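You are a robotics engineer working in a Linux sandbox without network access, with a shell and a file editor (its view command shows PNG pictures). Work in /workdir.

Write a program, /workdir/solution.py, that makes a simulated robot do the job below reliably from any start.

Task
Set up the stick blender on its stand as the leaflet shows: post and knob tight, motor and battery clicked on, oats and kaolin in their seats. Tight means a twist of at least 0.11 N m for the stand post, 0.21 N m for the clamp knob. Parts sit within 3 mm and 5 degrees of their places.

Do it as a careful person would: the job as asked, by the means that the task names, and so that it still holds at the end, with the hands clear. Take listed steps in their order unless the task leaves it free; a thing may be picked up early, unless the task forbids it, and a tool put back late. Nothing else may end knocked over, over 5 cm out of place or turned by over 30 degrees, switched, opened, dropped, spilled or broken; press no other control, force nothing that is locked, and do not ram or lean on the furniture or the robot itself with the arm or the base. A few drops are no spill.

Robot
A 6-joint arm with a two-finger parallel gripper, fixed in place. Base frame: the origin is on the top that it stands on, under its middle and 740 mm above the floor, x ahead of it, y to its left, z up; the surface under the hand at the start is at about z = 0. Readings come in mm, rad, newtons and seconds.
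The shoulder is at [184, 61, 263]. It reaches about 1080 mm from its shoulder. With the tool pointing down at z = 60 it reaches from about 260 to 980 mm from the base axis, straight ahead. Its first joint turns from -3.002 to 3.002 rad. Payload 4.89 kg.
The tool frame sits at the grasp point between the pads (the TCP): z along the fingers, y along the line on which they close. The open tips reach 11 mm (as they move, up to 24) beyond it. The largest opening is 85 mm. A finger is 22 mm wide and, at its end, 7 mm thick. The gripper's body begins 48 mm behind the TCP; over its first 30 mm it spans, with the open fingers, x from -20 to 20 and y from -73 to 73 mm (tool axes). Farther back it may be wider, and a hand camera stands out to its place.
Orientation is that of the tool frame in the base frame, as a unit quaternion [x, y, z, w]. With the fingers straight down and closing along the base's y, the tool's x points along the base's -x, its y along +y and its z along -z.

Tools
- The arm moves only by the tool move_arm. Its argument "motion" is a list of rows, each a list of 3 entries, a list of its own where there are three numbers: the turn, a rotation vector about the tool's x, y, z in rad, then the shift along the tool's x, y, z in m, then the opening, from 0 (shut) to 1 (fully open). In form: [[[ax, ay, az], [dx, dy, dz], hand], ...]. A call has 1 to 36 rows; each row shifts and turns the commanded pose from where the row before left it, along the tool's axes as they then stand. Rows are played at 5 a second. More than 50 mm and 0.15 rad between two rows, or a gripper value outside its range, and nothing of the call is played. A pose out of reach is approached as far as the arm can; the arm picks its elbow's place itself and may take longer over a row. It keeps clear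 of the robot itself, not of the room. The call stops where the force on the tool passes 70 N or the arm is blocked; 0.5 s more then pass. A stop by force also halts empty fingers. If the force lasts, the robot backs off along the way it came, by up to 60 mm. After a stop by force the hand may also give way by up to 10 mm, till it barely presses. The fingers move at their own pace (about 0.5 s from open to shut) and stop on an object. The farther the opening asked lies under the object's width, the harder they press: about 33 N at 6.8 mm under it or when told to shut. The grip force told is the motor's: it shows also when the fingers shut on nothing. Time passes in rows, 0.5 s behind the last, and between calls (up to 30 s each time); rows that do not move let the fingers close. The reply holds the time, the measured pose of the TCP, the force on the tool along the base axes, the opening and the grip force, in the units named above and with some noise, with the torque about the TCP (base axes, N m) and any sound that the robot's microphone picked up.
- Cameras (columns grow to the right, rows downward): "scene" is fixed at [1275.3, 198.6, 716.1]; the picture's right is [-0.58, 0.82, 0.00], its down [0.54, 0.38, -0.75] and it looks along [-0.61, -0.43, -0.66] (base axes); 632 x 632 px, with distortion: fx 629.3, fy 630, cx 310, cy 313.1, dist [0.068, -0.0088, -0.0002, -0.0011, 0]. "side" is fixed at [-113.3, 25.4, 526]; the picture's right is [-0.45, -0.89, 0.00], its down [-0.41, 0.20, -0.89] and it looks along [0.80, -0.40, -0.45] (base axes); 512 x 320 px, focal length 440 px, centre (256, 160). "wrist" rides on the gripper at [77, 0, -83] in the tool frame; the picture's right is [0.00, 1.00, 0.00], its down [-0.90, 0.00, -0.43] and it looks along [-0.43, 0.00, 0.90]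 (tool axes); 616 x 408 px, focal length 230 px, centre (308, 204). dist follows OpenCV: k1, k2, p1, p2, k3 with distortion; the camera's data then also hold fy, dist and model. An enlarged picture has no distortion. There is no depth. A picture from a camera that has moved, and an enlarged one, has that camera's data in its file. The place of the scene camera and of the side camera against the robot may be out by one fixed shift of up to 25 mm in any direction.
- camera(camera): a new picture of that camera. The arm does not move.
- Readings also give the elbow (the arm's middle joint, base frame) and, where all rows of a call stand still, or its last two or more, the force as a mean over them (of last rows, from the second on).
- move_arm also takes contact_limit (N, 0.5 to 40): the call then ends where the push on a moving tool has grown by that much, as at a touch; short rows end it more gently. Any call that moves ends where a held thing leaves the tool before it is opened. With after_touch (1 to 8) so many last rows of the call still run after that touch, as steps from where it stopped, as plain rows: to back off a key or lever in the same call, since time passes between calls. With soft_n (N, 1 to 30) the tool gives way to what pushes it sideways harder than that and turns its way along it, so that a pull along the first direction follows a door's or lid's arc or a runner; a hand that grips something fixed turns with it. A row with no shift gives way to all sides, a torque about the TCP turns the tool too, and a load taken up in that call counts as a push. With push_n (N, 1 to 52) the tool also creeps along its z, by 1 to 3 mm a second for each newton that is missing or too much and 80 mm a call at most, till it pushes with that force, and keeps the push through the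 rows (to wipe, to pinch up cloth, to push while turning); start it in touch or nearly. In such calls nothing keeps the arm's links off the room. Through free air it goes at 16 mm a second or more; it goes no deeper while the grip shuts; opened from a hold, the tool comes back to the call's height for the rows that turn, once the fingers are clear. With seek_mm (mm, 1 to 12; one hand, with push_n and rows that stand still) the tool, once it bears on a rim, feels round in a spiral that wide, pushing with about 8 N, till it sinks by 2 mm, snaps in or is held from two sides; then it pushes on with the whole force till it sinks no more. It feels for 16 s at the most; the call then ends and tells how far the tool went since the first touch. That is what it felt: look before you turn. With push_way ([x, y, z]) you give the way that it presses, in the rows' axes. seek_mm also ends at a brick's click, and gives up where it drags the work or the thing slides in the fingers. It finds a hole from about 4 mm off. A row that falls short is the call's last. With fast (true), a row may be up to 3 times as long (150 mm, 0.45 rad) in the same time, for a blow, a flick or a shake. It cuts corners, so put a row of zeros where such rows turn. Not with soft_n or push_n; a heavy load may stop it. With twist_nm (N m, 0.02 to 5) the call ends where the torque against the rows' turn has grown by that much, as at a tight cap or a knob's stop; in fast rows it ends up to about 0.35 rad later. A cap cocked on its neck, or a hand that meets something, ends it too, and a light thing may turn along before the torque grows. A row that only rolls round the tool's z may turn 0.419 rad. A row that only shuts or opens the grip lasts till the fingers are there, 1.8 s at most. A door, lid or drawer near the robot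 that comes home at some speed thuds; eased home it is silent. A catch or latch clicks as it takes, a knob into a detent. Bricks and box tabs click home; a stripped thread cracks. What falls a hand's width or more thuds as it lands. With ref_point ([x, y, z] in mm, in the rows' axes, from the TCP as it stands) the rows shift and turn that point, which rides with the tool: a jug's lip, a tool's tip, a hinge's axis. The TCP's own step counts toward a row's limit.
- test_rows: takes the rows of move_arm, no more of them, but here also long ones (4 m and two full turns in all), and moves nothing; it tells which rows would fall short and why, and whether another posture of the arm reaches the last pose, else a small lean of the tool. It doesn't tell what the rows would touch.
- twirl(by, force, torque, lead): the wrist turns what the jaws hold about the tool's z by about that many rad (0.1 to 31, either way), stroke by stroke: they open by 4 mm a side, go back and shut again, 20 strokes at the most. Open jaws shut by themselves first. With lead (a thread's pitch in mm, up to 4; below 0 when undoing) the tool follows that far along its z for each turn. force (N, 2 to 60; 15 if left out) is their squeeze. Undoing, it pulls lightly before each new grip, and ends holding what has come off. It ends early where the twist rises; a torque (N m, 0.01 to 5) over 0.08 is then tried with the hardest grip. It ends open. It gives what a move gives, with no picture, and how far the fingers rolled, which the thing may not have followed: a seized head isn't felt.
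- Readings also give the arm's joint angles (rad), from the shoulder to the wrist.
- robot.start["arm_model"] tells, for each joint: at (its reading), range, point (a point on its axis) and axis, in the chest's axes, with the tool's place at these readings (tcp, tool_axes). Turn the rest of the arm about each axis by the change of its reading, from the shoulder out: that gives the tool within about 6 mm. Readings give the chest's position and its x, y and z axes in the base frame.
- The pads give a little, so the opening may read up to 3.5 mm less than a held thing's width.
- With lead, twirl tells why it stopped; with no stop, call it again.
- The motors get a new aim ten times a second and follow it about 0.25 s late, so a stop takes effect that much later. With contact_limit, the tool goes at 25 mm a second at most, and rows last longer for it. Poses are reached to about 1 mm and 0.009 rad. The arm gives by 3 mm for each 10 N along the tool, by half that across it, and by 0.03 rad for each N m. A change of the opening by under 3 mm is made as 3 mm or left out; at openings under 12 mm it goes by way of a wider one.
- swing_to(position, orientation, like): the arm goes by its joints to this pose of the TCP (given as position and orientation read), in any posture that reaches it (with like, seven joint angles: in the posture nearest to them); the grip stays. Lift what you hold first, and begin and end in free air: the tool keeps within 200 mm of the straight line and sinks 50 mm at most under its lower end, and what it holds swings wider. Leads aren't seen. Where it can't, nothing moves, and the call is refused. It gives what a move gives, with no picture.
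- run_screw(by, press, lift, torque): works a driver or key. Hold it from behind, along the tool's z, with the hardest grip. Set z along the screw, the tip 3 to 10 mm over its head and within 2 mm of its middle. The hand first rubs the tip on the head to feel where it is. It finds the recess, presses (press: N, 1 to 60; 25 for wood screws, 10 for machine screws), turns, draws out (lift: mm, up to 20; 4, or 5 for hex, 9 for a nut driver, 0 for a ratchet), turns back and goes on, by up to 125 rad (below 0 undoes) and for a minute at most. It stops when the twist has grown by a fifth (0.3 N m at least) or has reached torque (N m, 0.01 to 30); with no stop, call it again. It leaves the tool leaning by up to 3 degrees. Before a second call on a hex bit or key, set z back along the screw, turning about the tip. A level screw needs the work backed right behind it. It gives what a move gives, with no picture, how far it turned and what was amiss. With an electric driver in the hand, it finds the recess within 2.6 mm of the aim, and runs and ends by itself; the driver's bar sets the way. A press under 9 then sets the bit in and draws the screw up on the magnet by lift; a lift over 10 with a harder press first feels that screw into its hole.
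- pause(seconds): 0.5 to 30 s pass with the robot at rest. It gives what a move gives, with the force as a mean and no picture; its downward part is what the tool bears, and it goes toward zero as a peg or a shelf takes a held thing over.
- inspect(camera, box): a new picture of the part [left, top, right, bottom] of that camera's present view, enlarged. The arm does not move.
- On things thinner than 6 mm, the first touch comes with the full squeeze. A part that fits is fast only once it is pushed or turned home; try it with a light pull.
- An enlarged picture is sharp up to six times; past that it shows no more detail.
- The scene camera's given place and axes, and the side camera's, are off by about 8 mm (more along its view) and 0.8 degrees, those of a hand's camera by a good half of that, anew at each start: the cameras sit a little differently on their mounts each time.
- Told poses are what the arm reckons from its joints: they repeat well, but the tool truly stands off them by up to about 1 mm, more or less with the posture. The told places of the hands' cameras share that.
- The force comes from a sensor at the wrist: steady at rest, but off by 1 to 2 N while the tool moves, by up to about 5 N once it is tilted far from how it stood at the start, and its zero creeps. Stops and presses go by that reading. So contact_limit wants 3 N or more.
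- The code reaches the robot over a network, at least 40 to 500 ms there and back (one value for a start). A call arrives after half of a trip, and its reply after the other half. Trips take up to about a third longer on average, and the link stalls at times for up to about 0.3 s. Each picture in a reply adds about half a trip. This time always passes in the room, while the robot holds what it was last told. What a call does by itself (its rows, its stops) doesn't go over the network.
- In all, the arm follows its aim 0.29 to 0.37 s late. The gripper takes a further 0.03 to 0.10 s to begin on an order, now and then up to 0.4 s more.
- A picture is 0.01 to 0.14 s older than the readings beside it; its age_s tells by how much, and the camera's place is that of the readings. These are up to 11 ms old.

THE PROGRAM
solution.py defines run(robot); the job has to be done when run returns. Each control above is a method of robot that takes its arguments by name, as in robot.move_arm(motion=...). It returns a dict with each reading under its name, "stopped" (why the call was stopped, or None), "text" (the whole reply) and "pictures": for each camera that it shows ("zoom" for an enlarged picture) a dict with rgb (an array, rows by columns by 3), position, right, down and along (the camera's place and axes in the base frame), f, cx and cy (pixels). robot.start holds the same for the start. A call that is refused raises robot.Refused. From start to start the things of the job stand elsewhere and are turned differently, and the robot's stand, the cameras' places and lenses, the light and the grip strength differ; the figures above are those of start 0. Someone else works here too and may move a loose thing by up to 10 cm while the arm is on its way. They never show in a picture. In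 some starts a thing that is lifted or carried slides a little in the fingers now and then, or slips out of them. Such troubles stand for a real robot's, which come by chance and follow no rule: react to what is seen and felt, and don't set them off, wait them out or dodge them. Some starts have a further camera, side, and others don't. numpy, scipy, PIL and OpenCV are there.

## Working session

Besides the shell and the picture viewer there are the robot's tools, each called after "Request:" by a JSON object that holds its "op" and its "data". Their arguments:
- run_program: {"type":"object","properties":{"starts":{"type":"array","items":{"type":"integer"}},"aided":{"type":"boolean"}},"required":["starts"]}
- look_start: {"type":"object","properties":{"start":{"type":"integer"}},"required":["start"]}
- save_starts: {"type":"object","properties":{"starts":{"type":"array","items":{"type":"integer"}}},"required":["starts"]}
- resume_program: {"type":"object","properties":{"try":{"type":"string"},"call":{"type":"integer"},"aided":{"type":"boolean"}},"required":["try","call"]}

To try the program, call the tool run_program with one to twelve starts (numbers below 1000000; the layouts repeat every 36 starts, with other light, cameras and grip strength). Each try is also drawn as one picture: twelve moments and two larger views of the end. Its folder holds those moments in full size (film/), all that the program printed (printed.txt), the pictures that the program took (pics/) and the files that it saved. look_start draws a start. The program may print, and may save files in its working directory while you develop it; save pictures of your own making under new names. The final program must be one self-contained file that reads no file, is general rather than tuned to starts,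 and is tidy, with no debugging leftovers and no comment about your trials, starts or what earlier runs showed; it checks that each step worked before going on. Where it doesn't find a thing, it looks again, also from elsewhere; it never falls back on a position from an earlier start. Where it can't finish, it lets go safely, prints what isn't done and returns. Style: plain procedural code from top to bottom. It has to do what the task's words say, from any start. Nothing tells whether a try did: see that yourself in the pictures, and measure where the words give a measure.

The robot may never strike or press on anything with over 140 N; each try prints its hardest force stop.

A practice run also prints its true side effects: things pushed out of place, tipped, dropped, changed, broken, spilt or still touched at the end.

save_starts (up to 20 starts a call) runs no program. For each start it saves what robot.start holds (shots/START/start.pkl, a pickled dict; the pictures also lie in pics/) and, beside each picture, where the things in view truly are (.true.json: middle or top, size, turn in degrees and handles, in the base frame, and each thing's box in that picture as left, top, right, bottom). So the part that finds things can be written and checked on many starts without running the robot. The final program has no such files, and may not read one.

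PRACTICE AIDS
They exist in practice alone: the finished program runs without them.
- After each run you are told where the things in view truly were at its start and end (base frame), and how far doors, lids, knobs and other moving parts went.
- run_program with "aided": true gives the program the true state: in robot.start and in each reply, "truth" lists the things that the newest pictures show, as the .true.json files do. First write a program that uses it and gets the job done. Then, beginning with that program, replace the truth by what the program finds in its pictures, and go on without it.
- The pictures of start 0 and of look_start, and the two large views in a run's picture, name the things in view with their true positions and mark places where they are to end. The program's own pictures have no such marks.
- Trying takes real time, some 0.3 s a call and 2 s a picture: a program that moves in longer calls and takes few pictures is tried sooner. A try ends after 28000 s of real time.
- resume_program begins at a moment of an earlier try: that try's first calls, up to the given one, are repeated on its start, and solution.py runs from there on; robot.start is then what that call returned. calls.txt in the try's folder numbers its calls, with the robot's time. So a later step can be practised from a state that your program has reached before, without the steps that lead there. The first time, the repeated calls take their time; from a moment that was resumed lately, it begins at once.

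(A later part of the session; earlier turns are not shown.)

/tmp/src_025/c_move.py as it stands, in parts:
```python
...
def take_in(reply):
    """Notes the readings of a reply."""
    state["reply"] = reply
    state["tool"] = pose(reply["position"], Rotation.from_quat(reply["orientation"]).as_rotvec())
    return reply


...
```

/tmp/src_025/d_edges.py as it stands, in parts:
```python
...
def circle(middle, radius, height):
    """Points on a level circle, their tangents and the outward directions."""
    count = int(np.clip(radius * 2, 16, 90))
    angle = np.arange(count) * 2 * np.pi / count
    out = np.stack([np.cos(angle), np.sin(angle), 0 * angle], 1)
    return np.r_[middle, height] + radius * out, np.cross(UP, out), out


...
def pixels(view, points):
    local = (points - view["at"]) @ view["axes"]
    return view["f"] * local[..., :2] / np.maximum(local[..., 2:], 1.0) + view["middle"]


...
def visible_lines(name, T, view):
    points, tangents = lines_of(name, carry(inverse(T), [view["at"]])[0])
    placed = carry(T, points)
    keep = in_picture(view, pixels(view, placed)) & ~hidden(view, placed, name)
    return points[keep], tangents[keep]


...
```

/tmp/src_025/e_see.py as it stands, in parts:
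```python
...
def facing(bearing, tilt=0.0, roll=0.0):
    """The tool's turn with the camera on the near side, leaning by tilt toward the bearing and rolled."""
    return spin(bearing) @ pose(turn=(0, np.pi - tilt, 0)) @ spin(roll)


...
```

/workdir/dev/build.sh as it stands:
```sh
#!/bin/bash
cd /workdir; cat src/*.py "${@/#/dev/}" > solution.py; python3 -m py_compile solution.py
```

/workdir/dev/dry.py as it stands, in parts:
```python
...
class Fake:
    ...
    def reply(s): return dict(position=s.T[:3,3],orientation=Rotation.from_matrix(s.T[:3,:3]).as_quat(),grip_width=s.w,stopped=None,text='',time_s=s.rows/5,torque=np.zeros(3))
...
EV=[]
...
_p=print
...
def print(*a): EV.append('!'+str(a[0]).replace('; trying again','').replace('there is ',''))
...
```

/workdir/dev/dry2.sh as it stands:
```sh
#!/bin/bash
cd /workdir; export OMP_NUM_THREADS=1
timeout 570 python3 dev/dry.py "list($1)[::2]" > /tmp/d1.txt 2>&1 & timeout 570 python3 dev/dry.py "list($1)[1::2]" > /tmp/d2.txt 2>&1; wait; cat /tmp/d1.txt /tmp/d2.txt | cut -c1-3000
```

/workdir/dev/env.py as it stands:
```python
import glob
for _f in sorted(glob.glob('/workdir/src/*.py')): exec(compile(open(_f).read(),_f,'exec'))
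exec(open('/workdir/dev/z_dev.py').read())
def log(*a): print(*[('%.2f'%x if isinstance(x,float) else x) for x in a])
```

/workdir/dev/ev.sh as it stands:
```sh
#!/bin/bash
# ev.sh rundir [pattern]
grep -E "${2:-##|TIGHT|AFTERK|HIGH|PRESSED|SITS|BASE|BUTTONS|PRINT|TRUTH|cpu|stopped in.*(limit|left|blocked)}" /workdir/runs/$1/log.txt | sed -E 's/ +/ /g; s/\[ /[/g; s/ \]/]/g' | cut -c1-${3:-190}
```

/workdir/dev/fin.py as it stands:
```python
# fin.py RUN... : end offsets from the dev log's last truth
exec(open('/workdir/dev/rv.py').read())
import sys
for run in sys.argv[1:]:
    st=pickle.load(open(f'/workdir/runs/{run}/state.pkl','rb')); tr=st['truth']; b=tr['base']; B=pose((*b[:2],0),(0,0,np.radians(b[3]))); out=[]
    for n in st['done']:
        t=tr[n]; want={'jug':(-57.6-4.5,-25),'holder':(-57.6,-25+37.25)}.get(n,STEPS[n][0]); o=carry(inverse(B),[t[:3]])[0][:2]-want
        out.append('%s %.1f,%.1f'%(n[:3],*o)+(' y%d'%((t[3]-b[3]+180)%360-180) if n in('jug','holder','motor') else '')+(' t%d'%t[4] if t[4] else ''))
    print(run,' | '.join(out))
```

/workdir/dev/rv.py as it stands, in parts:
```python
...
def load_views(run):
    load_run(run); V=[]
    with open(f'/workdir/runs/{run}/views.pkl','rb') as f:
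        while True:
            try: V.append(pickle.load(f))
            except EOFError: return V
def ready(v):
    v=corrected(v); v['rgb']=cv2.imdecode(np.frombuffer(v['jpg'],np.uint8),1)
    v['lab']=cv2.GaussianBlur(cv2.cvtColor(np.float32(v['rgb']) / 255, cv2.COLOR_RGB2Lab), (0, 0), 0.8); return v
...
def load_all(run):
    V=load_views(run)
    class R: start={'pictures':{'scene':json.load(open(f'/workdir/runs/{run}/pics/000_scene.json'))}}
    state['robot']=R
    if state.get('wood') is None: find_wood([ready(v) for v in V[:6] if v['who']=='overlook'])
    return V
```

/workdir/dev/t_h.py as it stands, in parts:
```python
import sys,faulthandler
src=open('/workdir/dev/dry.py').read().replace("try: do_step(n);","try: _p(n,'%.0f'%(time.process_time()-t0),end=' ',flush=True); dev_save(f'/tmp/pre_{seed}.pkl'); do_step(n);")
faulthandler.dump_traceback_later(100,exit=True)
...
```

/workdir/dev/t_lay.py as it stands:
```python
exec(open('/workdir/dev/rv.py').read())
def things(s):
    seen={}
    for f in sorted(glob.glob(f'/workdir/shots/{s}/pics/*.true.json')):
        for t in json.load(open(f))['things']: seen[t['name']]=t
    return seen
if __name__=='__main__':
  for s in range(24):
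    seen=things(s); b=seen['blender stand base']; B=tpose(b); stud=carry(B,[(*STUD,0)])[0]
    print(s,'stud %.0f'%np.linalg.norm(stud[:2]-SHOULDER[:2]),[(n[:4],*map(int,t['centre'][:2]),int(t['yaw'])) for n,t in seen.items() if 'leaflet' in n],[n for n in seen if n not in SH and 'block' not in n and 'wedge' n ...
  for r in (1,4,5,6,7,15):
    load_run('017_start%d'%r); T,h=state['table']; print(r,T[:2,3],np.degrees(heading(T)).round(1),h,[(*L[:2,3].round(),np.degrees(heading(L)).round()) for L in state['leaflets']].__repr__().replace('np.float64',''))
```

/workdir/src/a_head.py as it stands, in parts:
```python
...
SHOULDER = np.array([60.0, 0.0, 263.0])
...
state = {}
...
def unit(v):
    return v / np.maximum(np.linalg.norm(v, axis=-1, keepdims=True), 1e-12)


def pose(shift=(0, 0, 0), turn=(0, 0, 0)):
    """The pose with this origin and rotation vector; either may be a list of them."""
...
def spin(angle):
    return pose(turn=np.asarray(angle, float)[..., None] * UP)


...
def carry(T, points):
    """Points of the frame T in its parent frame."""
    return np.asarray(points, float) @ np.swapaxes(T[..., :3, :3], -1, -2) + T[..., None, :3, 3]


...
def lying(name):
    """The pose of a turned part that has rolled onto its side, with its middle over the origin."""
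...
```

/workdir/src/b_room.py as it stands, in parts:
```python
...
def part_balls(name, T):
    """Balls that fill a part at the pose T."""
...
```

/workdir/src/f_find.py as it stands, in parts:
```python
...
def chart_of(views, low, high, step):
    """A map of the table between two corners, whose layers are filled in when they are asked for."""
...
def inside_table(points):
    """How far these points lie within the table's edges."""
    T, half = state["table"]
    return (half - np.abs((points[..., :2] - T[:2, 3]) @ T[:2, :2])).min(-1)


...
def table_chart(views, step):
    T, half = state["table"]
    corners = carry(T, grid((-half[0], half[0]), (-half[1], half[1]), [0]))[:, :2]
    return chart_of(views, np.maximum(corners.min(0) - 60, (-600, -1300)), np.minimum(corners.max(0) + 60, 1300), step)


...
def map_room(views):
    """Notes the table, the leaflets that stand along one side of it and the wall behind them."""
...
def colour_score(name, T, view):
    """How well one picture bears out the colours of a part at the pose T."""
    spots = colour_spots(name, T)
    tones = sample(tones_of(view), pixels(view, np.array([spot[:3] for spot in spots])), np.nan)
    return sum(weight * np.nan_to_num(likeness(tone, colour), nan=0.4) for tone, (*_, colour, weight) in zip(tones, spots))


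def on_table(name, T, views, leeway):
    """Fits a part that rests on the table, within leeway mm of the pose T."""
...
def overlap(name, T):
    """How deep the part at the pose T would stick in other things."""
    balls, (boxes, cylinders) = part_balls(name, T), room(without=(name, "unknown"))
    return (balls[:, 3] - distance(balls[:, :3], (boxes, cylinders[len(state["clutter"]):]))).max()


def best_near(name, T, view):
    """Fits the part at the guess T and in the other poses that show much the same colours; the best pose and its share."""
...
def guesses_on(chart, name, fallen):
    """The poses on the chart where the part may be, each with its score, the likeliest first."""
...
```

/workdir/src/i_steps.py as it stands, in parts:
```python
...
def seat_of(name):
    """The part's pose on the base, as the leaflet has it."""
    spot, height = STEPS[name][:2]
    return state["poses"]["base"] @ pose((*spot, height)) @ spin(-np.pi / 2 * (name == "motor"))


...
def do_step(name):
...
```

View /tmp/a.png

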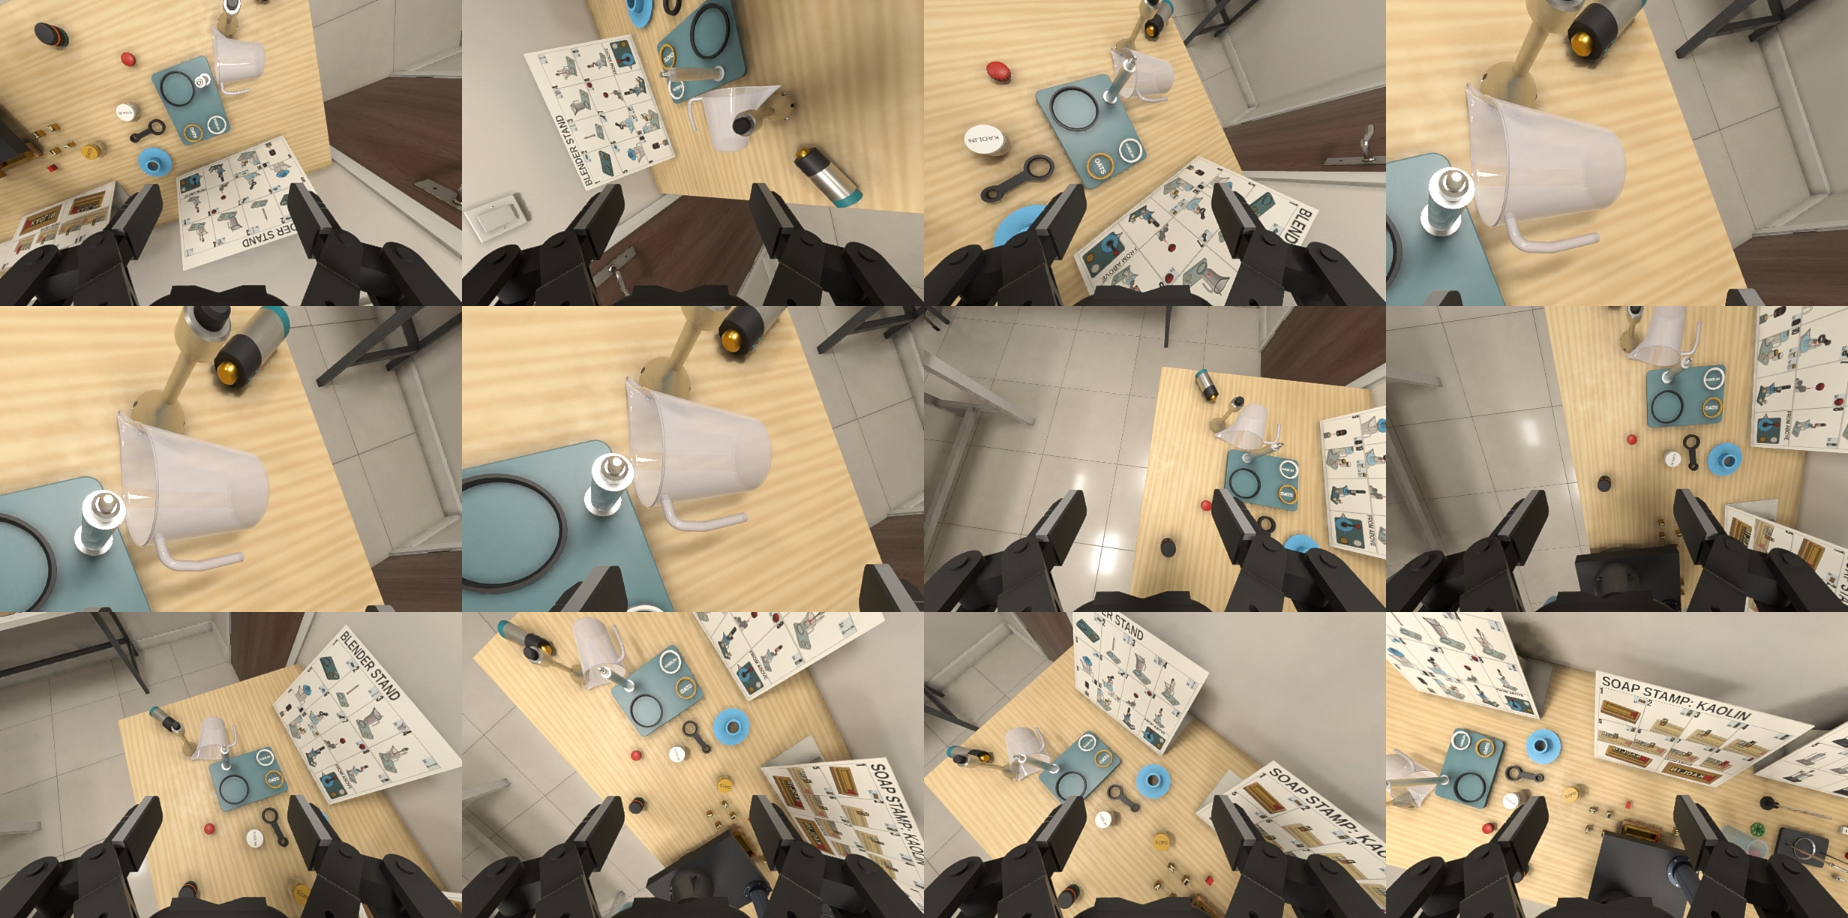

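```bash
cd /workdir; cat > dev/t_lj.py <<'EOF'
exec(open('/workdir/dev/rv.py').read())
V=load_all('025_start112')
vs=[ready(v) for v in V[50:53]]; state['poses']=dict(V[50]['poses']); state['poses'].pop('jug',None)
ch=chart_of(vs,np.array([802,-215])-330,np.array([802,-215])+330,3.0)
t=time.process_time(); G=guesses_on(ch,'jug',True); print(time.process_time()-t)
ims=[]
for s,T in G: print('%.2f'%s,carry(T,[(0,0,60)])[0],T[:3,2])
for k in (53,55,62):
  v=ready(V[k])
  for s,T in G[:2]:
    t=time.process_time(); U,sh=best_near('jug',T,v); U,sh2=on_table('jug',U,[v],6)
    print(k,'share %.2f %.2f col %.2f ov %.1f'%(sh,sh2,colour_score('jug',U,v),overlap('jug',U)),carry(U,[(0,0,60)])[0],U[:3,2],U[:3,0],'%.1fs'%(time.process_time()-t))
    im=v['rgb'][:,:,::-1].copy()
    for u in pixels(v,carry(U,visible_lines('jug',U,v)[0])): cv2.circle(im,(int(u[0]*8),int(u[1]*8)),8,(0,160,0),-1,cv2.LINE_AA,3)
    ims.append(im)
cv2.imwrite('/tmp/a.png',np.vstack([np.hstack(ims[::2]),np.hstack(ims[1::2])]))
EOF
python3 dev/t_lj.py
```

```text
1.02825282
0.59 [ 850. -236.   60.] [0. 0. 1.]
0.54 [ 826. -212.   60.] [0. 0. 1.]
0.44 [ 823.   -221.     47.45] [-0.92  0.38  0.1 ]
0.44 [ 775. -233.   60.] [0. 0. 1.]
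0.39 [ 781.   -227.     47.45] [0.99 0.13 0.1 ]
0.15 [ 970.   -107.     47.45] [-0.96 -0.26  0.1 ]
53 share 0.20 0.20 col 0.60 ov -24.8 [ 858.49 -214.55   60.  ] [0. 0. 1.] [0.27 0.96 0.  ] 8.4s
53 share 0.24 0.25 col 0.58 ov 8.4 [ 821.08 -194.28   60.  ] [0. 0. 1.] [-0.8   0.61  0.  ] 9.1s
55 share 0.19 0.19 col 0.73 ov -32.2 [ 858.45 -240.46   60.  ] [0. 0. 1.] [ 0.8 -0.6  0. ] 9.1s
55 share 0.24 0.24 col 0.59 ov 8.2 [ 819.   -193.13   60.  ] [0. 0. 1.] [-0.92  0.4   0.  ] 8.7s
62 share 0.15 0.15 col 0.86 ov -30.2 [ 851.02 -223.76   60.  ] [0. 0. 1.] [-0.99  0.14  0.  ] 8.1s
62 share 0.19 0.19 col 0.69 ov -0.5 [ 799.43 -203.95   60.  ] [0. 0. 1.] [-0.76 -0.65  0.  ] 8.4s
```

View /tmp/a.png

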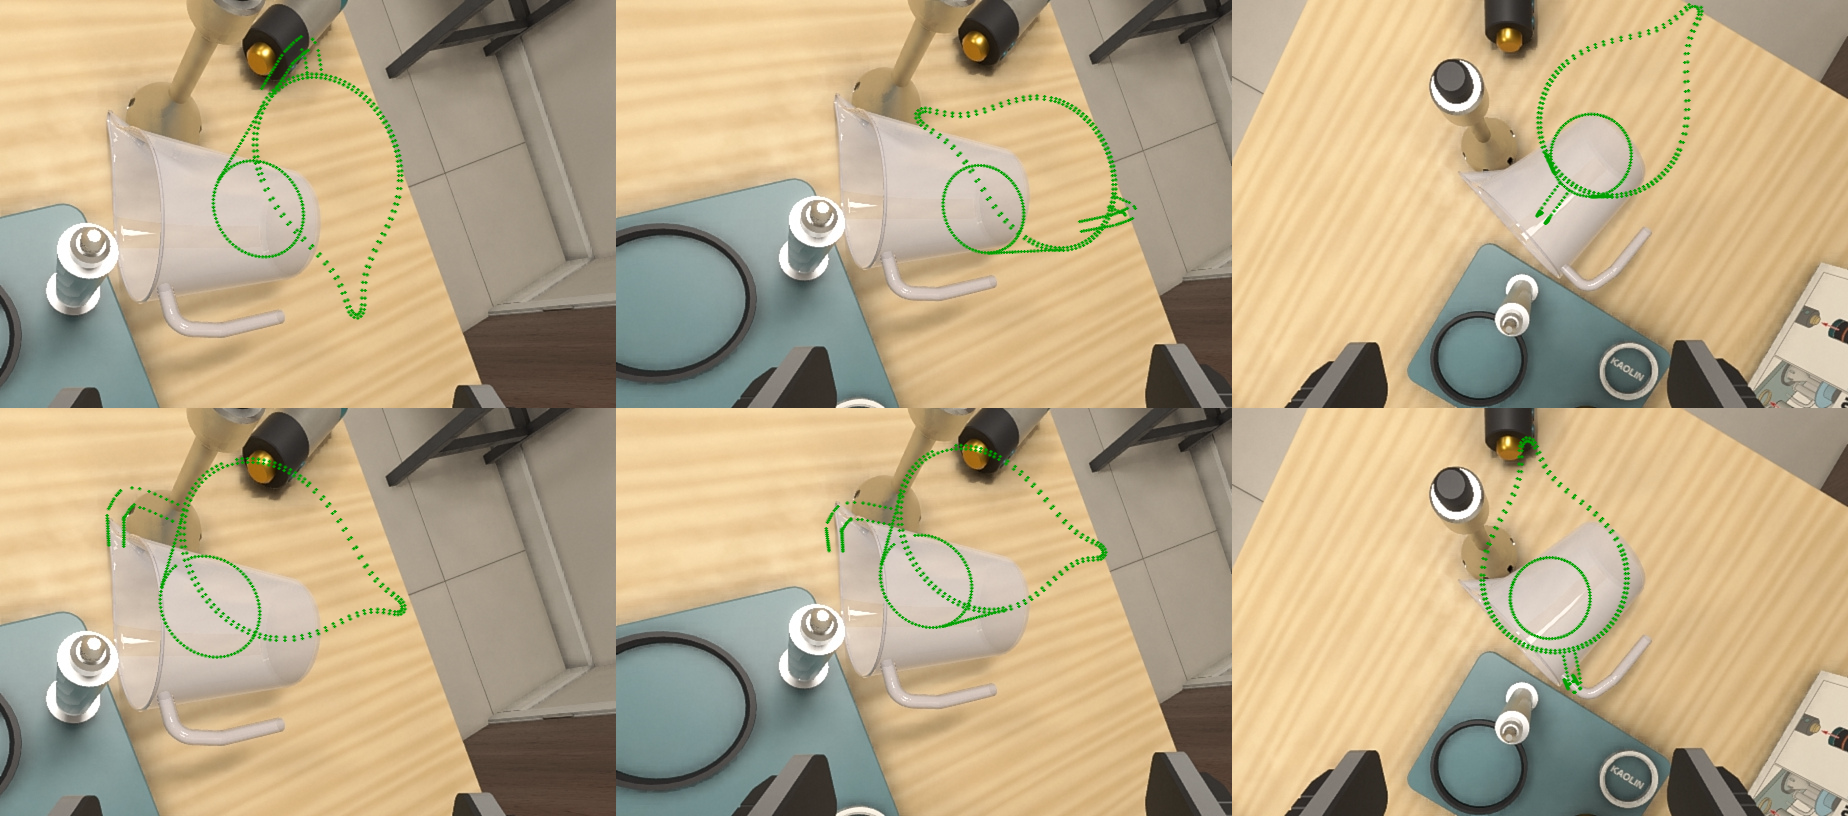

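```bash
cd /workdir; sed -i 's/for s,T in G\[:2\]/for s,T in (G[2],G[4])/' dev/t_lj.py; python3 dev/t_lj.py | tail -6
```

```text
53 share 0.58 0.60 col 0.55 ov 7.8 [ 801.81 -219.86   47.45] [-0.94  0.32  0.1 ] [-0.24 -0.87  0.43] 39.0s
53 share 0.63 0.63 col 0.54 ov 7.6 [ 801.59 -220.37   47.45] [-0.94  0.32  0.1 ] [-0.24 -0.86  0.45] 40.2s
55 share 0.58 0.60 col 0.57 ov 7.7 [ 801.59 -220.24   47.45] [-0.94  0.32  0.1 ] [-0.24 -0.86  0.44] 40.7s
55 share 0.61 0.61 col 0.57 ov 7.7 [ 801.54 -220.48   47.45] [-0.94  0.32  0.1 ] [-0.24 -0.86  0.45] 41.2s
62 share 0.43 0.45 col 0.60 ov 4.8 [ 799.82 -219.67   47.45] [-0.94  0.31  0.1 ] [-0.23 -0.84  0.48] 37.5s
62 share 0.43 0.45 col 0.60 ov 4.8 [ 799.83 -219.67   47.45] [-0.94  0.31  0.1 ] [-0.23 -0.84  0.48] 38.5s
```

View /tmp/a.png

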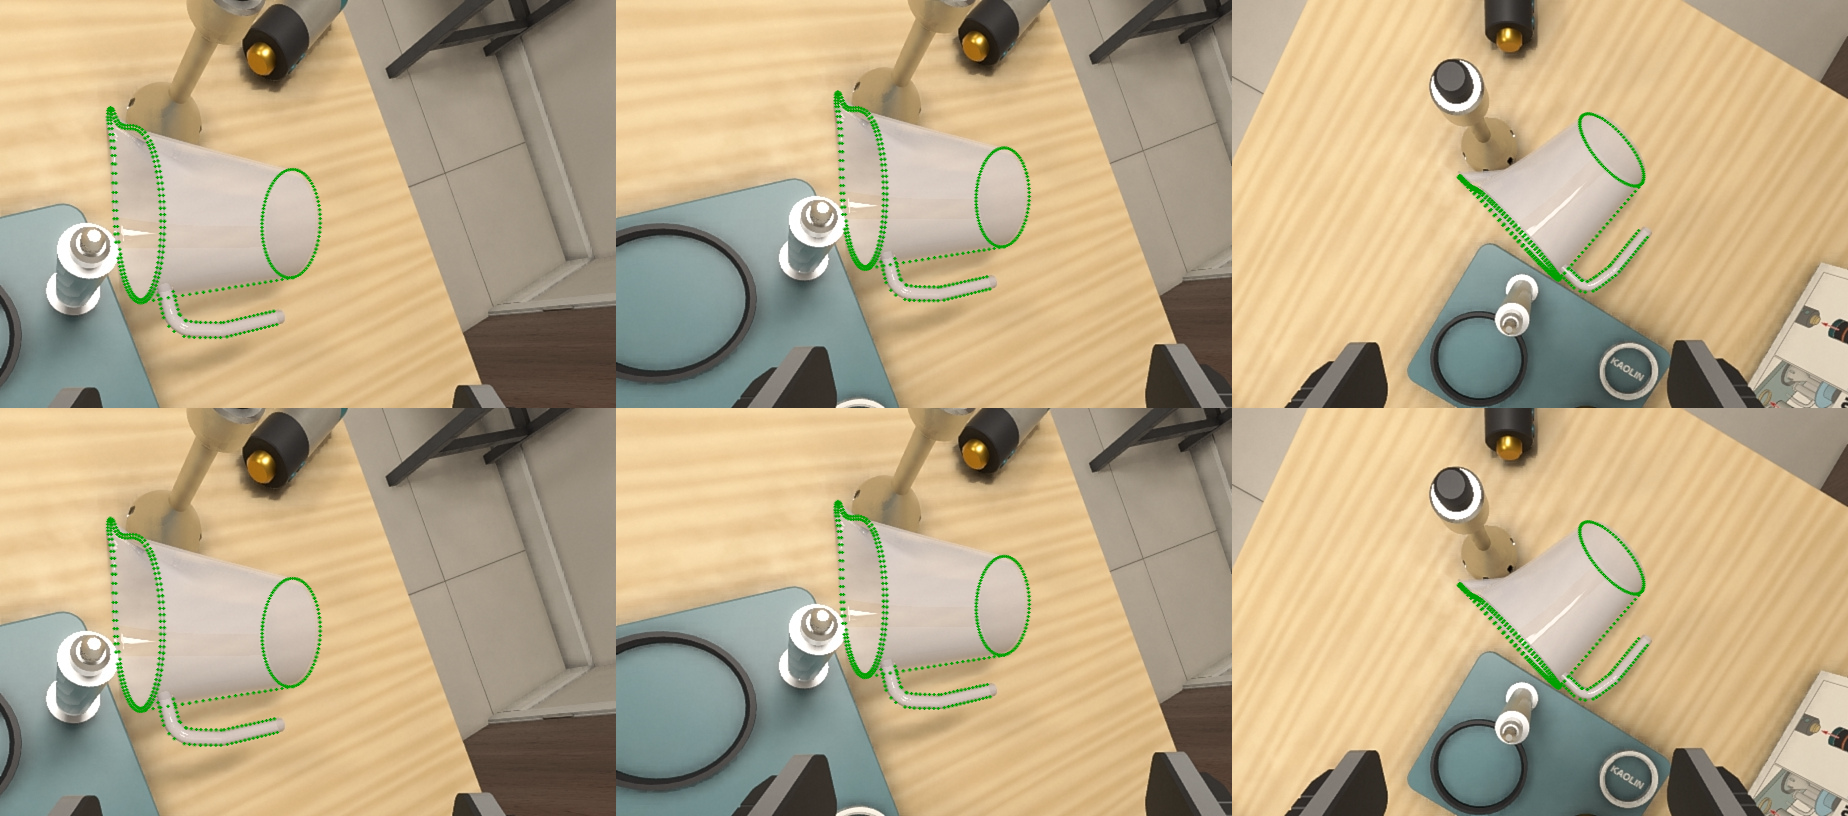

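```bash
cd /workdir; cat > dev/t_lj2.py <<'EOF'
import sys; sys.argv=['x','[]']
exec(open('/workdir/dev/dry.py').read())
V=load_all('025_start112'); P=dict(V[50]['poses']); S0=dict(state)
T=np.eye(4); T[:3,2]=unit(np.array([-0.94,0.32,0.1])); T[:3,0]=unit(np.cross(np.cross(T[:3,2],[-0.24,-0.86,0.45]),T[:3,2])); T[:3,1]=np.cross(T[:3,2],T[:3,0]); T[:3,3]=np.array([801.6,-220.4,47.45])-60*T[:3,2]
for seed in range(14):
    rng=np.random.default_rng(seed); state.clear(); state.update(S0); state['clutter']=list(S0['clutter'])
    state.update(poses=dict(P),done=['post'],fastened={'post'},held=None,unknown=False,opening=85.,cur='jug',step='jug')
    while seed:
        T=pose((*(P['base'][:2,3]+rng.normal(0,200,2)),0))@spin(rng.uniform(0,7))@lying('jug')@spin(rng.choice([0.98,-0.98,2.04,-2.04]))
        if overlap('jug',T)<0 and inside_table(part_balls('jug',T)[:,:3]).min()>15 and 360<np.linalg.norm(T[:2,3]-SHOULDER[:2])<910: break
    state['poses']['jug']=T
    R=Fake(pose((385,-357,444))@facing(-0.8)); state['robot']=R; take_in(R.reply()); state['aim']=state['tool']; t0=time.process_time(); EV.clear()
    try: do_step('jug')
    except (Trouble,Stuck) as e: EV.append('FAIL')
    _p(seed,T[:3,3].round(),T[:3,2],EV.count('g'),[e for e in dict.fromkeys(EV) if e not in('g','D')],'%.0fs'%(time.process_time()-t0),flush=True)
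EOF
OMP_NUM_THREADS=1 timeout 560 python3 dev/t_lj2.py 2>&1 | tail -20
```

```text
0 [ 858. -240.   41.] [-0.94  0.32  0.1 ] 2 [] 11s
1 [528. -57.  41.] [0.83 0.55 0.1 ] 1 [] 3s
2 [ 278. -643.   41.] [0.16 0.98 0.1 ] 1 [] 7s
3 [ 765. -323.   41.] [1.   0.01 0.1 ] 0 ['!no way to take the jug', 'FAIL'] 37s
4 [526.  17.  41.] [-0.55 -0.83  0.1 ] 1 [] 4s
5 [ 918. -277.   41.] [-0.96  0.28  0.1 ] 2 ['moved shaft'] 10s
6 [ 624. -121.   41.] [-0.35  0.93  0.1 ] 1 [] 3s
7 [557. -51.  41.] [0.94 0.32 0.1 ] 1 [] 8s
8 [ 230. -325.   41.] [-0.99  0.08  0.1 ] 0 ['!no way to take the jug', 'FAIL'] 45s
9 [ 804. -358.   41.] [ 0.96 -0.26  0.1 ] 0 ['!no way to take the jug', 'FAIL'] 19s
10 [ 864. -295.   41.] [-0.8  0.6  0.1] 2 ['moved shaft'] 8s
11 [669.  42.  41.] [-0.48 -0.87  0.1 ] 1 [] 4s
12 [ 617. -131.   41.] [0.24 0.97 0.1 ] 2 [] 7s
13 [ 921. -151.   41.] [-0.4  -0.91  0.1 ] 1 [] 4s
```

```bash
cd /workdir; time dev/dry2.sh "range(0,21)"
```

```text
0 L1 jug[2 ]; .; .; .; 8 L16 jug[2 ]; .; .; .; 16 L21 motor[3 ]; 18 L23 jug[2 ]; 20 L3 motor[3 ]; .; 3 L8 motor[3 ]; .; .; .; 11 L7 jug[2 ]; 13 L20 motor[3 ]; .; 17 L12 motor[3 ]; 19 L0 oats[2 ]; 
real	7m58.635s
user	14m5.971s
sys	0m3.131s
```

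```bash
cd /workdir; cat > dev/t_m86.py <<'EOF'
exec(open('/workdir/dev/rv.py').read())
V=load_all('025_start86'); vs=[ready(v) for v in V[:6]]
P=[v['poses'] for v in V if v['who']=='confirm'][-1]; state['poses']=dict(P); print(list(P)); state['poses'].pop('motor',None)
map_room(vs); ch=table_chart(vs,4.0); print(V[-1]['truth']['motor'])
for s,T in guesses_on(ch,'motor',False): print('%.2f'%s,carry(T,[(0,0,58)])[0],T[:3,2])
EOF
python3 dev/t_m86.py
```

```text
['base', 'lid', 'jug', 'knob', 'oats', 'kaolin', 'holder', 'battery', 'shaft', 'post']
[1063.  -67.   23. -124.   90.]
0.51 [1025.24  -95.17   23.  ] [ 0.92  0.38 -0.  ]
0.32 [-292. -627.   58.] [0. 0. 1.]
0.28 [ 564. -595.   58.] [0. 0. 1.]
0.28 [ 548. -563.   58.] [0. 0. 1.]
0.22 [386.09 -97.69  23.  ] [-0.99  0.13 -0.  ]
0.22 [ 339.93 -112.91   23.  ] [ 0.79  0.61 -0.  ]
```

```bash
cd /workdir; dev/build.sh z_dev.py; rm -rf /tmp/src_026; cp -r src /tmp/src_026
```

```text
(no output)
```

Request:
{"op": "run_program", "data": {"starts": [81,86,74,112,115,59,145,149,150,152,155,161], "aided": true}}

```text
start 81: the simulator could not run this start; take another

start 86: the simulator could not run this start; take another

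start 74: the simulator could not run this start; take another

start 112: the simulator could not run this start; take another

start 115: the program ran to its end; ended at 1945 s after 587 calls; force stops 0; side effects: none; picture: runs/026_start115/film.png
truly, at the start (base frame, mm): blender stand base middle [811.0, -332.0, 15.0], turned -177.0 degrees; blending jug middle [1064.0, -353.0, 60.0], turned -33.0 degrees; stand blender shaft middle [954.0, -144.0, 90.0], turned 179.0 degrees; splash lid middle [580.0, -413.0, 17.0], turned 180.0 degrees; holder arm middle [608.0, -267.0, 7.0], turned 179.0 degrees; oats dose jar middle [458.0, -491.0, 28.0], turned -107.0 degrees; kaolin dose jar middle [485.0, -224.0, 28.0], turned 17.0 degrees; stand post middle [701.0, -129.0, 13.0], turned 26.0 degrees; clamp knob middle [649.0, -637.0, 11.0], turned 79.0 degrees; blender motor middle [767.0, -156.0, 23.0], turned 34.0 degrees; battery pack middle [497.0, -141.0, 22.0], turned -57.0 degrees; letter a block middle [355.0, -183.0, 12.0], turned 180.0 degrees; letter t block middle [300.0, -183.0, 12.0], turned 180.0 degrees; letter n block middle [355.0, -248.0, 12.0], turned -90.0 degrees; letter l block middle [300.0, -248.0, 12.0], turned 0.0 degrees
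truly, at the end (base frame, mm): blender stand base middle [811.0, -332.0, 15.0], turned -177.0 degrees; blending jug middle [873.0, -303.0, 76.0], turned -177.0 degrees; stand blender shaft middle [867.0, -304.0, 110.0], turned 168.0 degrees; splash lid middle [868.0, -304.0, 147.0], turned -161.0 degrees; holder arm middle [869.0, -341.0, 171.0], turned -177.0 degrees; oats dose jar middle [728.0, -300.0, 44.0], turned 1.0 degrees; kaolin dose jar middle [733.0, -382.0, 44.0], turned -10.0 degrees; stand post middle [872.0, -389.0, 104.0], turned -101.0 degrees; clamp knob middle [872.0, -389.0, 189.0], turned 83.0 degrees; blender motor middle [867.0, -304.0, 244.0], turned -177.0 degrees; battery pack middle [867.0, -304.0, 313.0], turned 6.0 degrees
truly, parts that move: light switch rocker turns from -7 (shut) to 7 (open) degrees: 7 at the start, 7 to 7 on the way, 7 at the end
the motor has left the fingers; trying again
The blender is set up.

start 59: the simulator could not run this start; take another

start 145: the program ran to its end; ended at 2062 s after 543 calls; force stops 0; side effects: none; picture: runs/026_start145/film.png
truly, at the start (base frame, mm): blender stand base middle [805.0, -249.0, 15.0], turned 95.0 degrees; blending jug middle [1025.0, -381.0, 60.0], turned -83.0 degrees; stand blender shaft middle [950.0, -218.0, 90.0], turned 180.0 degrees; splash lid middle [551.0, -420.0, 17.0], turned 175.0 degrees; holder arm middle [617.0, -92.0, 7.0], turned -93.0 degrees; oats dose jar middle [466.0, -188.0, 28.0], turned -130.0 degrees; kaolin dose jar middle [367.0, -296.0, 28.0], turned 111.0 degrees; stand post middle [522.0, -310.0, 13.0], turned -30.0 degrees; clamp knob middle [360.0, -170.0, 11.0], turned 138.0 degrees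; blender motor middle [961.0, -147.0, 23.0], turned 168.0 degrees; battery pack middle [647.0, -304.0, 22.0], turned -13.0 degrees
truly, at the end (base frame, mm): blender stand base middle [805.0, -249.0, 15.0], turned 95.0 degrees; blending jug middle [836.0, -309.0, 76.0], turned 95.0 degrees; stand blender shaft middle [836.0, -304.0, 110.0], turned 170.0 degrees; splash lid middle [836.0, -303.0, 147.0], turned -166.0 degrees; holder arm middle [799.0, -307.0, 171.0], turned 95.0 degrees; oats dose jar middle [834.0, -165.0, 44.0], turned -154.0 degrees; kaolin dose jar middle [753.0, -173.0, 44.0], turned 146.0 degrees; stand post middle [751.0, -311.0, 104.0], turned 110.0 degrees; clamp knob middle [751.0, -311.0, 189.0], turned 127.0 degrees; blender motor middle [836.0, -304.0, 244.0], turned 95.0 degrees; battery pack middle [836.0, -304.0, 313.0], turned 7.0 degrees
truly, parts that move: light switch rocker turns from -7 (shut) to 7 (open) degrees: 7 at the start, 7 to 7 on the way, 7 at the end
The blender is set up.

start 149: the program ran to its end; ended at 1684 s after 523 calls; force stops 0; side effects: none; picture: runs/026_start149/film.png
truly, at the start (base frame, mm): blender stand base middle [733.0, -187.0, 15.0], turned 104.0 degrees; blending jug middle [968.0, -269.0, 60.0], turned -66.0 degrees; stand blender shaft middle [903.0, -53.0, 90.0], turned 157.0 degrees; splash lid middle [530.0, -363.0, 17.0], turned 180.0 degrees; holder arm middle [483.0, -76.0, 7.0], turned 61.0 degrees; oats dose jar middle [428.0, -365.0, 28.0], turned -98.0 degrees; kaolin dose jar middle [461.0, -229.0, 28.0], turned 163.0 degrees; stand post middle [712.0, -393.0, 13.0], turned -159.0 degrees; clamp knob middle [557.0, -266.0, 11.0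], turned -149.0 degrees; blender motor middle [1018.0, -55.0, 23.0], turned -158.0 degrees; battery pack middle [369.0, -194.0, 22.0], turned -80.0 degrees; soap stamp leaflet middle [135.0, -467.0, 133.0], turned 180.0 degrees; letter n block middle [305.0, -198.0, 12.0], turned -90.0 degrees; lock wedge middle [195.0, -243.0, 11.0], turned 180.0 degrees; letter l block middle [250.0, -198.0, 12.0], turned 0.0 degrees; letter a block middle [305.0, -133.0, 12.0], turned 180.0 degrees
truly, at the end (base frame, mm): blender stand base middle [732.0, -187.0, 15.0], turned 104.0 degrees; blending jug middle [772.0, -242.0, 76.0], turned 104.0 degrees; stand blender shaft middle [771.0, -238.0, 110.0], turned 140.0 degrees; splash lid middle [770.0, -237.0, 147.0], turned -167.0 degrees; holder arm middle [734.0, -246.0, 171.0], turned 103.0 degrees; oats dose jar middle [749.0, -99.0, 44.0], turned -99.0 degrees; kaolin dose jar middle [669.0, -120.0, 44.0], turned -170.0 degrees; stand post middle [688.0, -257.0, 104.0], turned -77.0 degrees; clamp knob middle [688.0, -257.0, 189.0], turned -137.0 degrees; blender motor middle [771.0, -238.0, 244.0], turned 104.0 degrees; battery pack middle [771.0, -238.0, 313.0], turned -126.0 degrees
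truly, parts that move: light switch rocker turns from -7 (shut) to 7 (open) degrees: 7 at the start, 7 to 7 on the way, 7 at the end
The blender is set up.

start 150: the simulator could not run this start; take another

start 152: the program ran to its end; ended at 2390 s after 652 calls; force stops 0; side effects: none; picture: runs/026_start152/film.png
truly, at the start (base frame, mm): blender stand base middle [747.0, -268.0, 15.0], turned 180.0 degrees; blending jug middle [992.0, -262.0, 60.0], turned -171.0 degrees; stand blender shaft middle [932.0, -88.0, 90.0], turned 176.0 degrees; splash lid middle [555.0, -363.0, 17.0], turned -177.0 degrees; holder arm middle [486.0, -90.0, 7.0], turned 85.0 degrees; oats dose jar middle [445.0, -471.0, 28.0], turned -125.0 degrees; kaolin dose jar middle [493.0, -254.0, 28.0], turned -74.0 degrees; stand post middle [802.0, -98.0, 13.0], turned 148.0 degrees; clamp knob middle [771.0, -387.0, 11.0], turned -2.0 degrees; blender motor middle [1052.0, -81.0, 23.0], turned -47.0 degrees; battery pack middle [659.0, -111.0, 22.0], turned 167.0 degrees; letter a block middle [305.0, -133.0, 12.0], turned 180.0 degrees; letter n block middle [305.0, -198.0, 12.0], turned -90.0 degrees; letter t block middle [250.0, -133.0, 12.0], turned 180.0 degrees; letter l block middle [250.0, -198.0, 12.0], turned 0.0 degrees
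truly, at the end (base frame, mm): blender stand base middle [748.0, -268.0, 15.0], turned 180.0 degrees; blending jug middle [811.0, -243.0, 76.0], turned -180.0 degrees; stand blender shaft middle [806.0, -244.0, 110.0], turned 114.0 degrees; splash lid middle [806.0, -244.0, 147.0], turned -162.0 degrees; holder arm middle [805.0, -280.0, 171.0], turned 180.0 degrees; oats dose jar middle [667.0, -232.0, 44.0], turned -76.0 degrees; kaolin dose jar middle [667.0, -314.0, 44.0], turned -104.0 degrees; stand post middle [805.0, -328.0, 104.0], turned -109.0 degrees; clamp knob middle [805.0, -328.0, 189.0], turned 148.0 degrees; blender motor middle [806.0, -244.0, 244.0], turned -179.0 degrees; battery pack middle [806.0, -244.0, 313.0], turned 171.0 degrees
truly, parts that move: light switch rocker turns from -7 (shut) to 7 (open) degrees: 7 at the start, 7 to 7 on the way, 7 at the end
the shaft has left the fingers; trying again
the holder has left the fingers; trying again
the motor has left the fingers; trying again
the motor has left the fingers; trying again
The blender is set up.

start 155: the program ran to its end; ended at 2036 s after 616 calls; force stops 0; side effects: none; picture: runs/026_start155/film.png
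truly, at the start (base frame, mm): blender stand base middle [714.0, -312.0, 15.0], turned -88.0 degrees; blending jug middle [951.0, -369.0, 60.0], turned -2.0 degrees; stand blender shaft middle [882.0, -216.0, 90.0], turned -175.0 degrees; splash lid middle [430.0, -413.0, 17.0], turned 180.0 degrees; holder arm middle [340.0, -240.0, 7.0], turned 31.0 degrees; oats dose jar middle [567.0, -224.0, 28.0], turned -3.0 degrees; kaolin dose jar middle [628.0, -132.0, 28.0], turned 27.0 degrees; stand post middle [523.0, -289.0, 13.0], turned 146.0 degrees; clamp knob middle [552.0, -112.0, 11.0], turned 104.0 degrees; blender motor middle [745.0, -117.0, 23.0], turned -23.0 degrees; battery pack middle [403.0, -101.0, 22.0], turned 153.0 degrees
truly, at the end (base frame, mm): blender stand base middle [714.0, -312.0, 15.0], turned -88.0 degrees; blending jug middle [687.0, -251.0, 76.0], turned -87.0 degrees; stand blender shaft middle [687.0, -256.0, 110.0], turned -120.0 degrees; splash lid middle [686.0, -258.0, 147.0], turned -163.0 degrees; holder arm middle [723.0, -254.0, 171.0], turned -87.0 degrees; oats dose jar middle [681.0, -395.0, 44.0], turned 89.0 degrees; kaolin dose jar middle [763.0, -391.0, 44.0], turned 44.0 degrees; stand post middle [771.0, -252.0, 104.0], turned 17.0 degrees; clamp knob middle [771.0, -252.0, 189.0], turned 106.0 degrees; blender motor middle [687.0, -256.0, 244.0], turned -87.0 degrees; battery pack middle [687.0, -256.0, 313.0], turned 162.0 degrees
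truly, parts that move: light switch rocker turns from -7 (shut) to 7 (open) degrees: 7 at the start, 7 to 7 on the way, 7 at the end; door lever turns from 0 (shut) to 40 (open) degrees: -0 at the start, -0 to -0 on the way, -0 at the end
the shaft has left the fingers; trying again
the motor does not come up; trying again
The blender is set up.

start 161: the simulator could not run this start; take another
```

```bash
cd /workdir; ls -d runs/026*; for s in 81 86 74 112 59 150 161; do echo $s $(ls runs/026_start$s 2>/dev/null | wc -l); tail -n 2 runs/026_start$s/log.txt 2>/dev/null | cut -c1-200; done; python3 dev/fin.py 026_start115 026_start145 026_start149 026_start152 026_start155; grep -h "cpu" runs/026*/log.txt; grep -hE "leant|hardest" runs/026*/log.txt runs/026*/printed.txt | cut -c1-200 | head; free -g; df -h /workdir | tail -1
```

```text
runs/026_start112
runs/026_start115
runs/026_start145
runs/026_start149
runs/026_start150
runs/026_start152
runs/026_start155
runs/026_start161
runs/026_start59
runs/026_start74
runs/026_start81
runs/026_start86
81 16
 158.4 travel<go_to_see [ 230.1 -329.3  273. ] F [-0.68, 0.4, 0.04] T [-0.04, 0.01, 0.01] w 85.20  
 158.4   confirm post lying sure 1.66 at [ 239.73 -309.45   13.27] yaw 106 from [ 240.   -307.     13.27] share/col 0.70 0.72
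86 16
 164.2   confirm shaft up sure 2.02 at [ 926.08 -150.98  150.  ] yaw 0 from [ 920. -151.  150.] share/col 0.85 0.77
 171.4 travel<go_to_see [ 554.5 -415.2  224.4] F [-0.24, 0.8, 0.93] T [0.0, 0.03, 0.04] w 85.20  
74 16
 155.0 travel<go_to_see [ 390.6 -241.4  257.5] F [0.62, -0.7, 0.51] T [0.1, 0.23, 0.08] w 85.20  
 155.0   confirm post lying sure 1.81 at [ 377.93 -145.49   13.27] yaw -26 from [ 380.   -149.     13.27] share/col 0.76 0.90
112 15
 169.1   confirm shaft up sure 1.99 at [ 807.48 -128.18  150.  ] yaw 0 from [ 804. -129.  150.] share/col 0.84 0.69
 176.3 travel<go_to_see [ 410.5 -467.1  256.3] F [-1.2, -0.27, -0.11] T [-0.01, -0.05, 0.01] w 85.30  
59 16
 161.3 ## do_step post
 161.3   plan post None 0.11
150 15
 158.9   confirm shaft up sure 1.84 at [1017.07 -136.45  150.  ] yaw 0 from [1006. -135.  150.] share/col 0.77 0.76
 164.3 travel<go_to_see [782.    7.7 262.2] F [-0.97, 1.11, -0.89] T [-0.06, -0.09, -0.05] w 85.30  
161 15
 142.0 travel<go_to_see [ 733.6 -275.1  327.8] F [0.66, 0.04, 0.13] T [-0.01, 0.04, 0.0] w 85.10  
 142.0   confirm shaft up sure 1.86 at [ 817.51 -210.28  150.  ] yaw 0 from [ 816. -213.  150.] share/col 0.78 0.68
026_start115 pos -0.3,0.1 | jug -1.3,-0.7 y0 | sha 0.2,-0.0 | lid -0.8,0.0 | hol 0.2,-0.2 y0 | kno -0.3,0.1 | mot 0.2,-0.0 y0 | bat 0.2,-0.0 | oat 0.6,-0.3 | kao -0.1,-0.3
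026_start145 pos 0.5,-0.8 | jug -0.4,-0.7 y0 | sha 0.1,-1.1 | lid 1.1,-1.2 | hol 0.3,-1.2 y0 | kno 0.5,-0.8 | mot 0.1,-1.1 y0 | bat 0.1,-1.1 | oat 0.6,-0.2 | kao -0.4,-0.9
026_start149 pos 0.3,-0.4 | jug -0.9,-0.5 y0 | sha -1.3,-0.5 | lid -0.1,0.2 | hol -0.1,0.1 y-1 | kno 0.3,-0.4 | mot -1.3,-0.5 y0 | bat -1.3,-0.5 | oat 0.7,-1.8 | kao -0.3,-1.2
026_start152 pos 0.6,0.0 | jug -0.9,0.0 y0 | sha -0.4,1.0 | lid -0.4,1.0 | hol 0.6,-0.2 y0 | kno 0.6,0.0 | mot -0.4,1.0 y1 | bat -0.4,1.0 | oat 0.4,0.0 | kao 0.4,-0.1
026_start155 pos -0.4,-0.9 | jug 0.2,0.1 y1 | sha 0.7,-0.0 | lid 2.7,-1.1 | hol -0.1,-1.2 y1 | kno -0.4,-0.9 | mot 0.7,-0.0 y1 | bat 0.7,-0.0 | oat 1.2,0.1 | kao 0.1,0.1
1944.9 cpu 321.67
2061.9 cpu 294.69
1683.5 cpu 288.98
2389.9 cpu 360.62
2036.0 cpu 336.68
1031.2 move<grasp [ 648.3 -635.8   26.4] F [0.99, 0.18, -0.31] T [-0.08, 0.15, -0.02] w 48.40  the forearm leant on something, up to 20 N
               total        used        free      shared  buff/cache   available
Mem:               3           0           3           0           0           3
Swap:              0           0           0
/dev/vda        252G  5.1G   77G   7% /
```

```bash
cd /workdir; dev/ev.sh 026_start155 "SITS (jug|shaft|lid|holder)|AFTERK|PRINT|HIGH (lid|holder|shaft)|##" 170 | cut -c1-170; python3 - <<'EOF'
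exec(open('/workdir/dev/rv.py').read())
V=load_views('026_start155'); last=None
for v in V:
    t=tuple(np.r_[v['truth']['lid'][:3],v['truth']['jug'][:2],v['truth']['shaft'][:2]]) if 'lid' in v['truth'] else None
    if t and t!=last and t[2]>100 and t[2]<150: print(round(v['t']),v['who'],*map(int,t))
    last=t
print(seat_of('lid')[:3,3])
EOF
```

```text
 154.4 ## do_step post
 209.7 ## set_down
 488.4 ## do_step jug
 584.4 SITS jug True [0.53 0.64 0.23] [0.13 -0.14 0.37] pose [687.12 -256.98 16.23] truth [687. -251. 76. -87. 0.]
 584.4 SITS jug True [0.53 0.64 0.23] [0.13 -0.14 0.37] pose [687.12 -256.98 16.23] truth [687. -251. 76. -87. 0.]
 584.4 ## do_step shaft
 633.8 PRINT the shaft has left the fingers; trying again
 633.8 ## recover shaft
 643.5 ## search_for shaft
 664.7 SITS shaft False [-56.84 215.09 8.68] [-98.23 50.83 91.44] pose [898.87 -190.32 28.68] truth [970. -134. 22. 117. 94.]
 718.0 ## set_down
 750.7 HIGH shaft -0.20
 835.0 HIGH shaft 0.81
 849.4 SITS shaft True [0.59 0.21 -0.56] [-0.07 0.08 165.] pose [686.7 -257.05 19.44] truth [687. -256. 110. -122. 0.]
 849.4 SITS shaft True [0.59 0.21 -0.56] [-0.07 0.08 165.] pose [686.7 -257.05 19.44] truth [687. -256. 110. -122. 0.]
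 849.4 ## do_step lid
 930.3 HIGH lid 0.58
 944.6 SITS lid True [1.34 -0.48 -0.34] [0.01 -0.14 105.] pose [686.03 -257.84 129.66] truth [686. -257. 147. -163. 0.]
 944.6 SITS lid True [1.34 -0.48 -0.34] [0.01 -0.14 105.] pose [686.03 -257.84 129.66] truth [686. -257. 147. -163. 0.]
 944.6 ## do_step holder
1018.0 HIGH holder 9.95
1037.7 SITS holder True [0.59 -0.22 -0.63] [0.06 0.01 0.38] pose [686.27 -257.07 163.57] truth [724. -255. 171. -87. 0.]
1037.7 SITS holder True [0.59 -0.22 -0.63] [0.06 0.01 0.38] pose [686.27 -257.07 163.57] truth [724. -255. 171. -87. 0.]
1037.7 ## do_step knob
1384.4 AFTERKNOB [('holder', array([0.06, -0.01])), ('shaft', array([1.1 , -0.01]))]
1384.4 ## do_step motor
1432.1 ## set_down
1557.3 PRINT the motor does not come up; trying again
1557.3 ## recover motor
1735.2 ## do_step battery
1835.5 ## do_step oats
1928.6 ## do_step kaolin
2036.0 SITS jug True [0.53 0.64 0.23] [0.13 -0.14 0.37] pose [687.12 -256.98 16.23] truth [687. -251. 76. -87. 0.]
2036.0 SITS shaft True [1.1 -0.01 -0.73] [-0.07 0.08 165.] pose [686.5 -257.58 19.27] truth [687. -256. 110. -120. 0.]
2036.0 SITS lid True [1.34 -0.48 -0.34] [0.01 -0.14 105.] pose [686.03 -257.84 129.66] truth [686. -258. 147. -163. 0.]
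2036.0 SITS holder True [0.06 -0.01 -0.72] [0.06 0.01 0.04] pose [686.46 -256.53 163.48] truth [723. -254. 171. -87. 0.]
2036.0 PRINT The blender is set up.
938 inspect_step 686 -257 147 687 -251 687 -256
1378 inspect_step 686 -258 147 687 -251 687 -257
1829 inspect_step 686 -258 147 687 -251 687 -256
[ 686.46 -256.48  130.  ]
```

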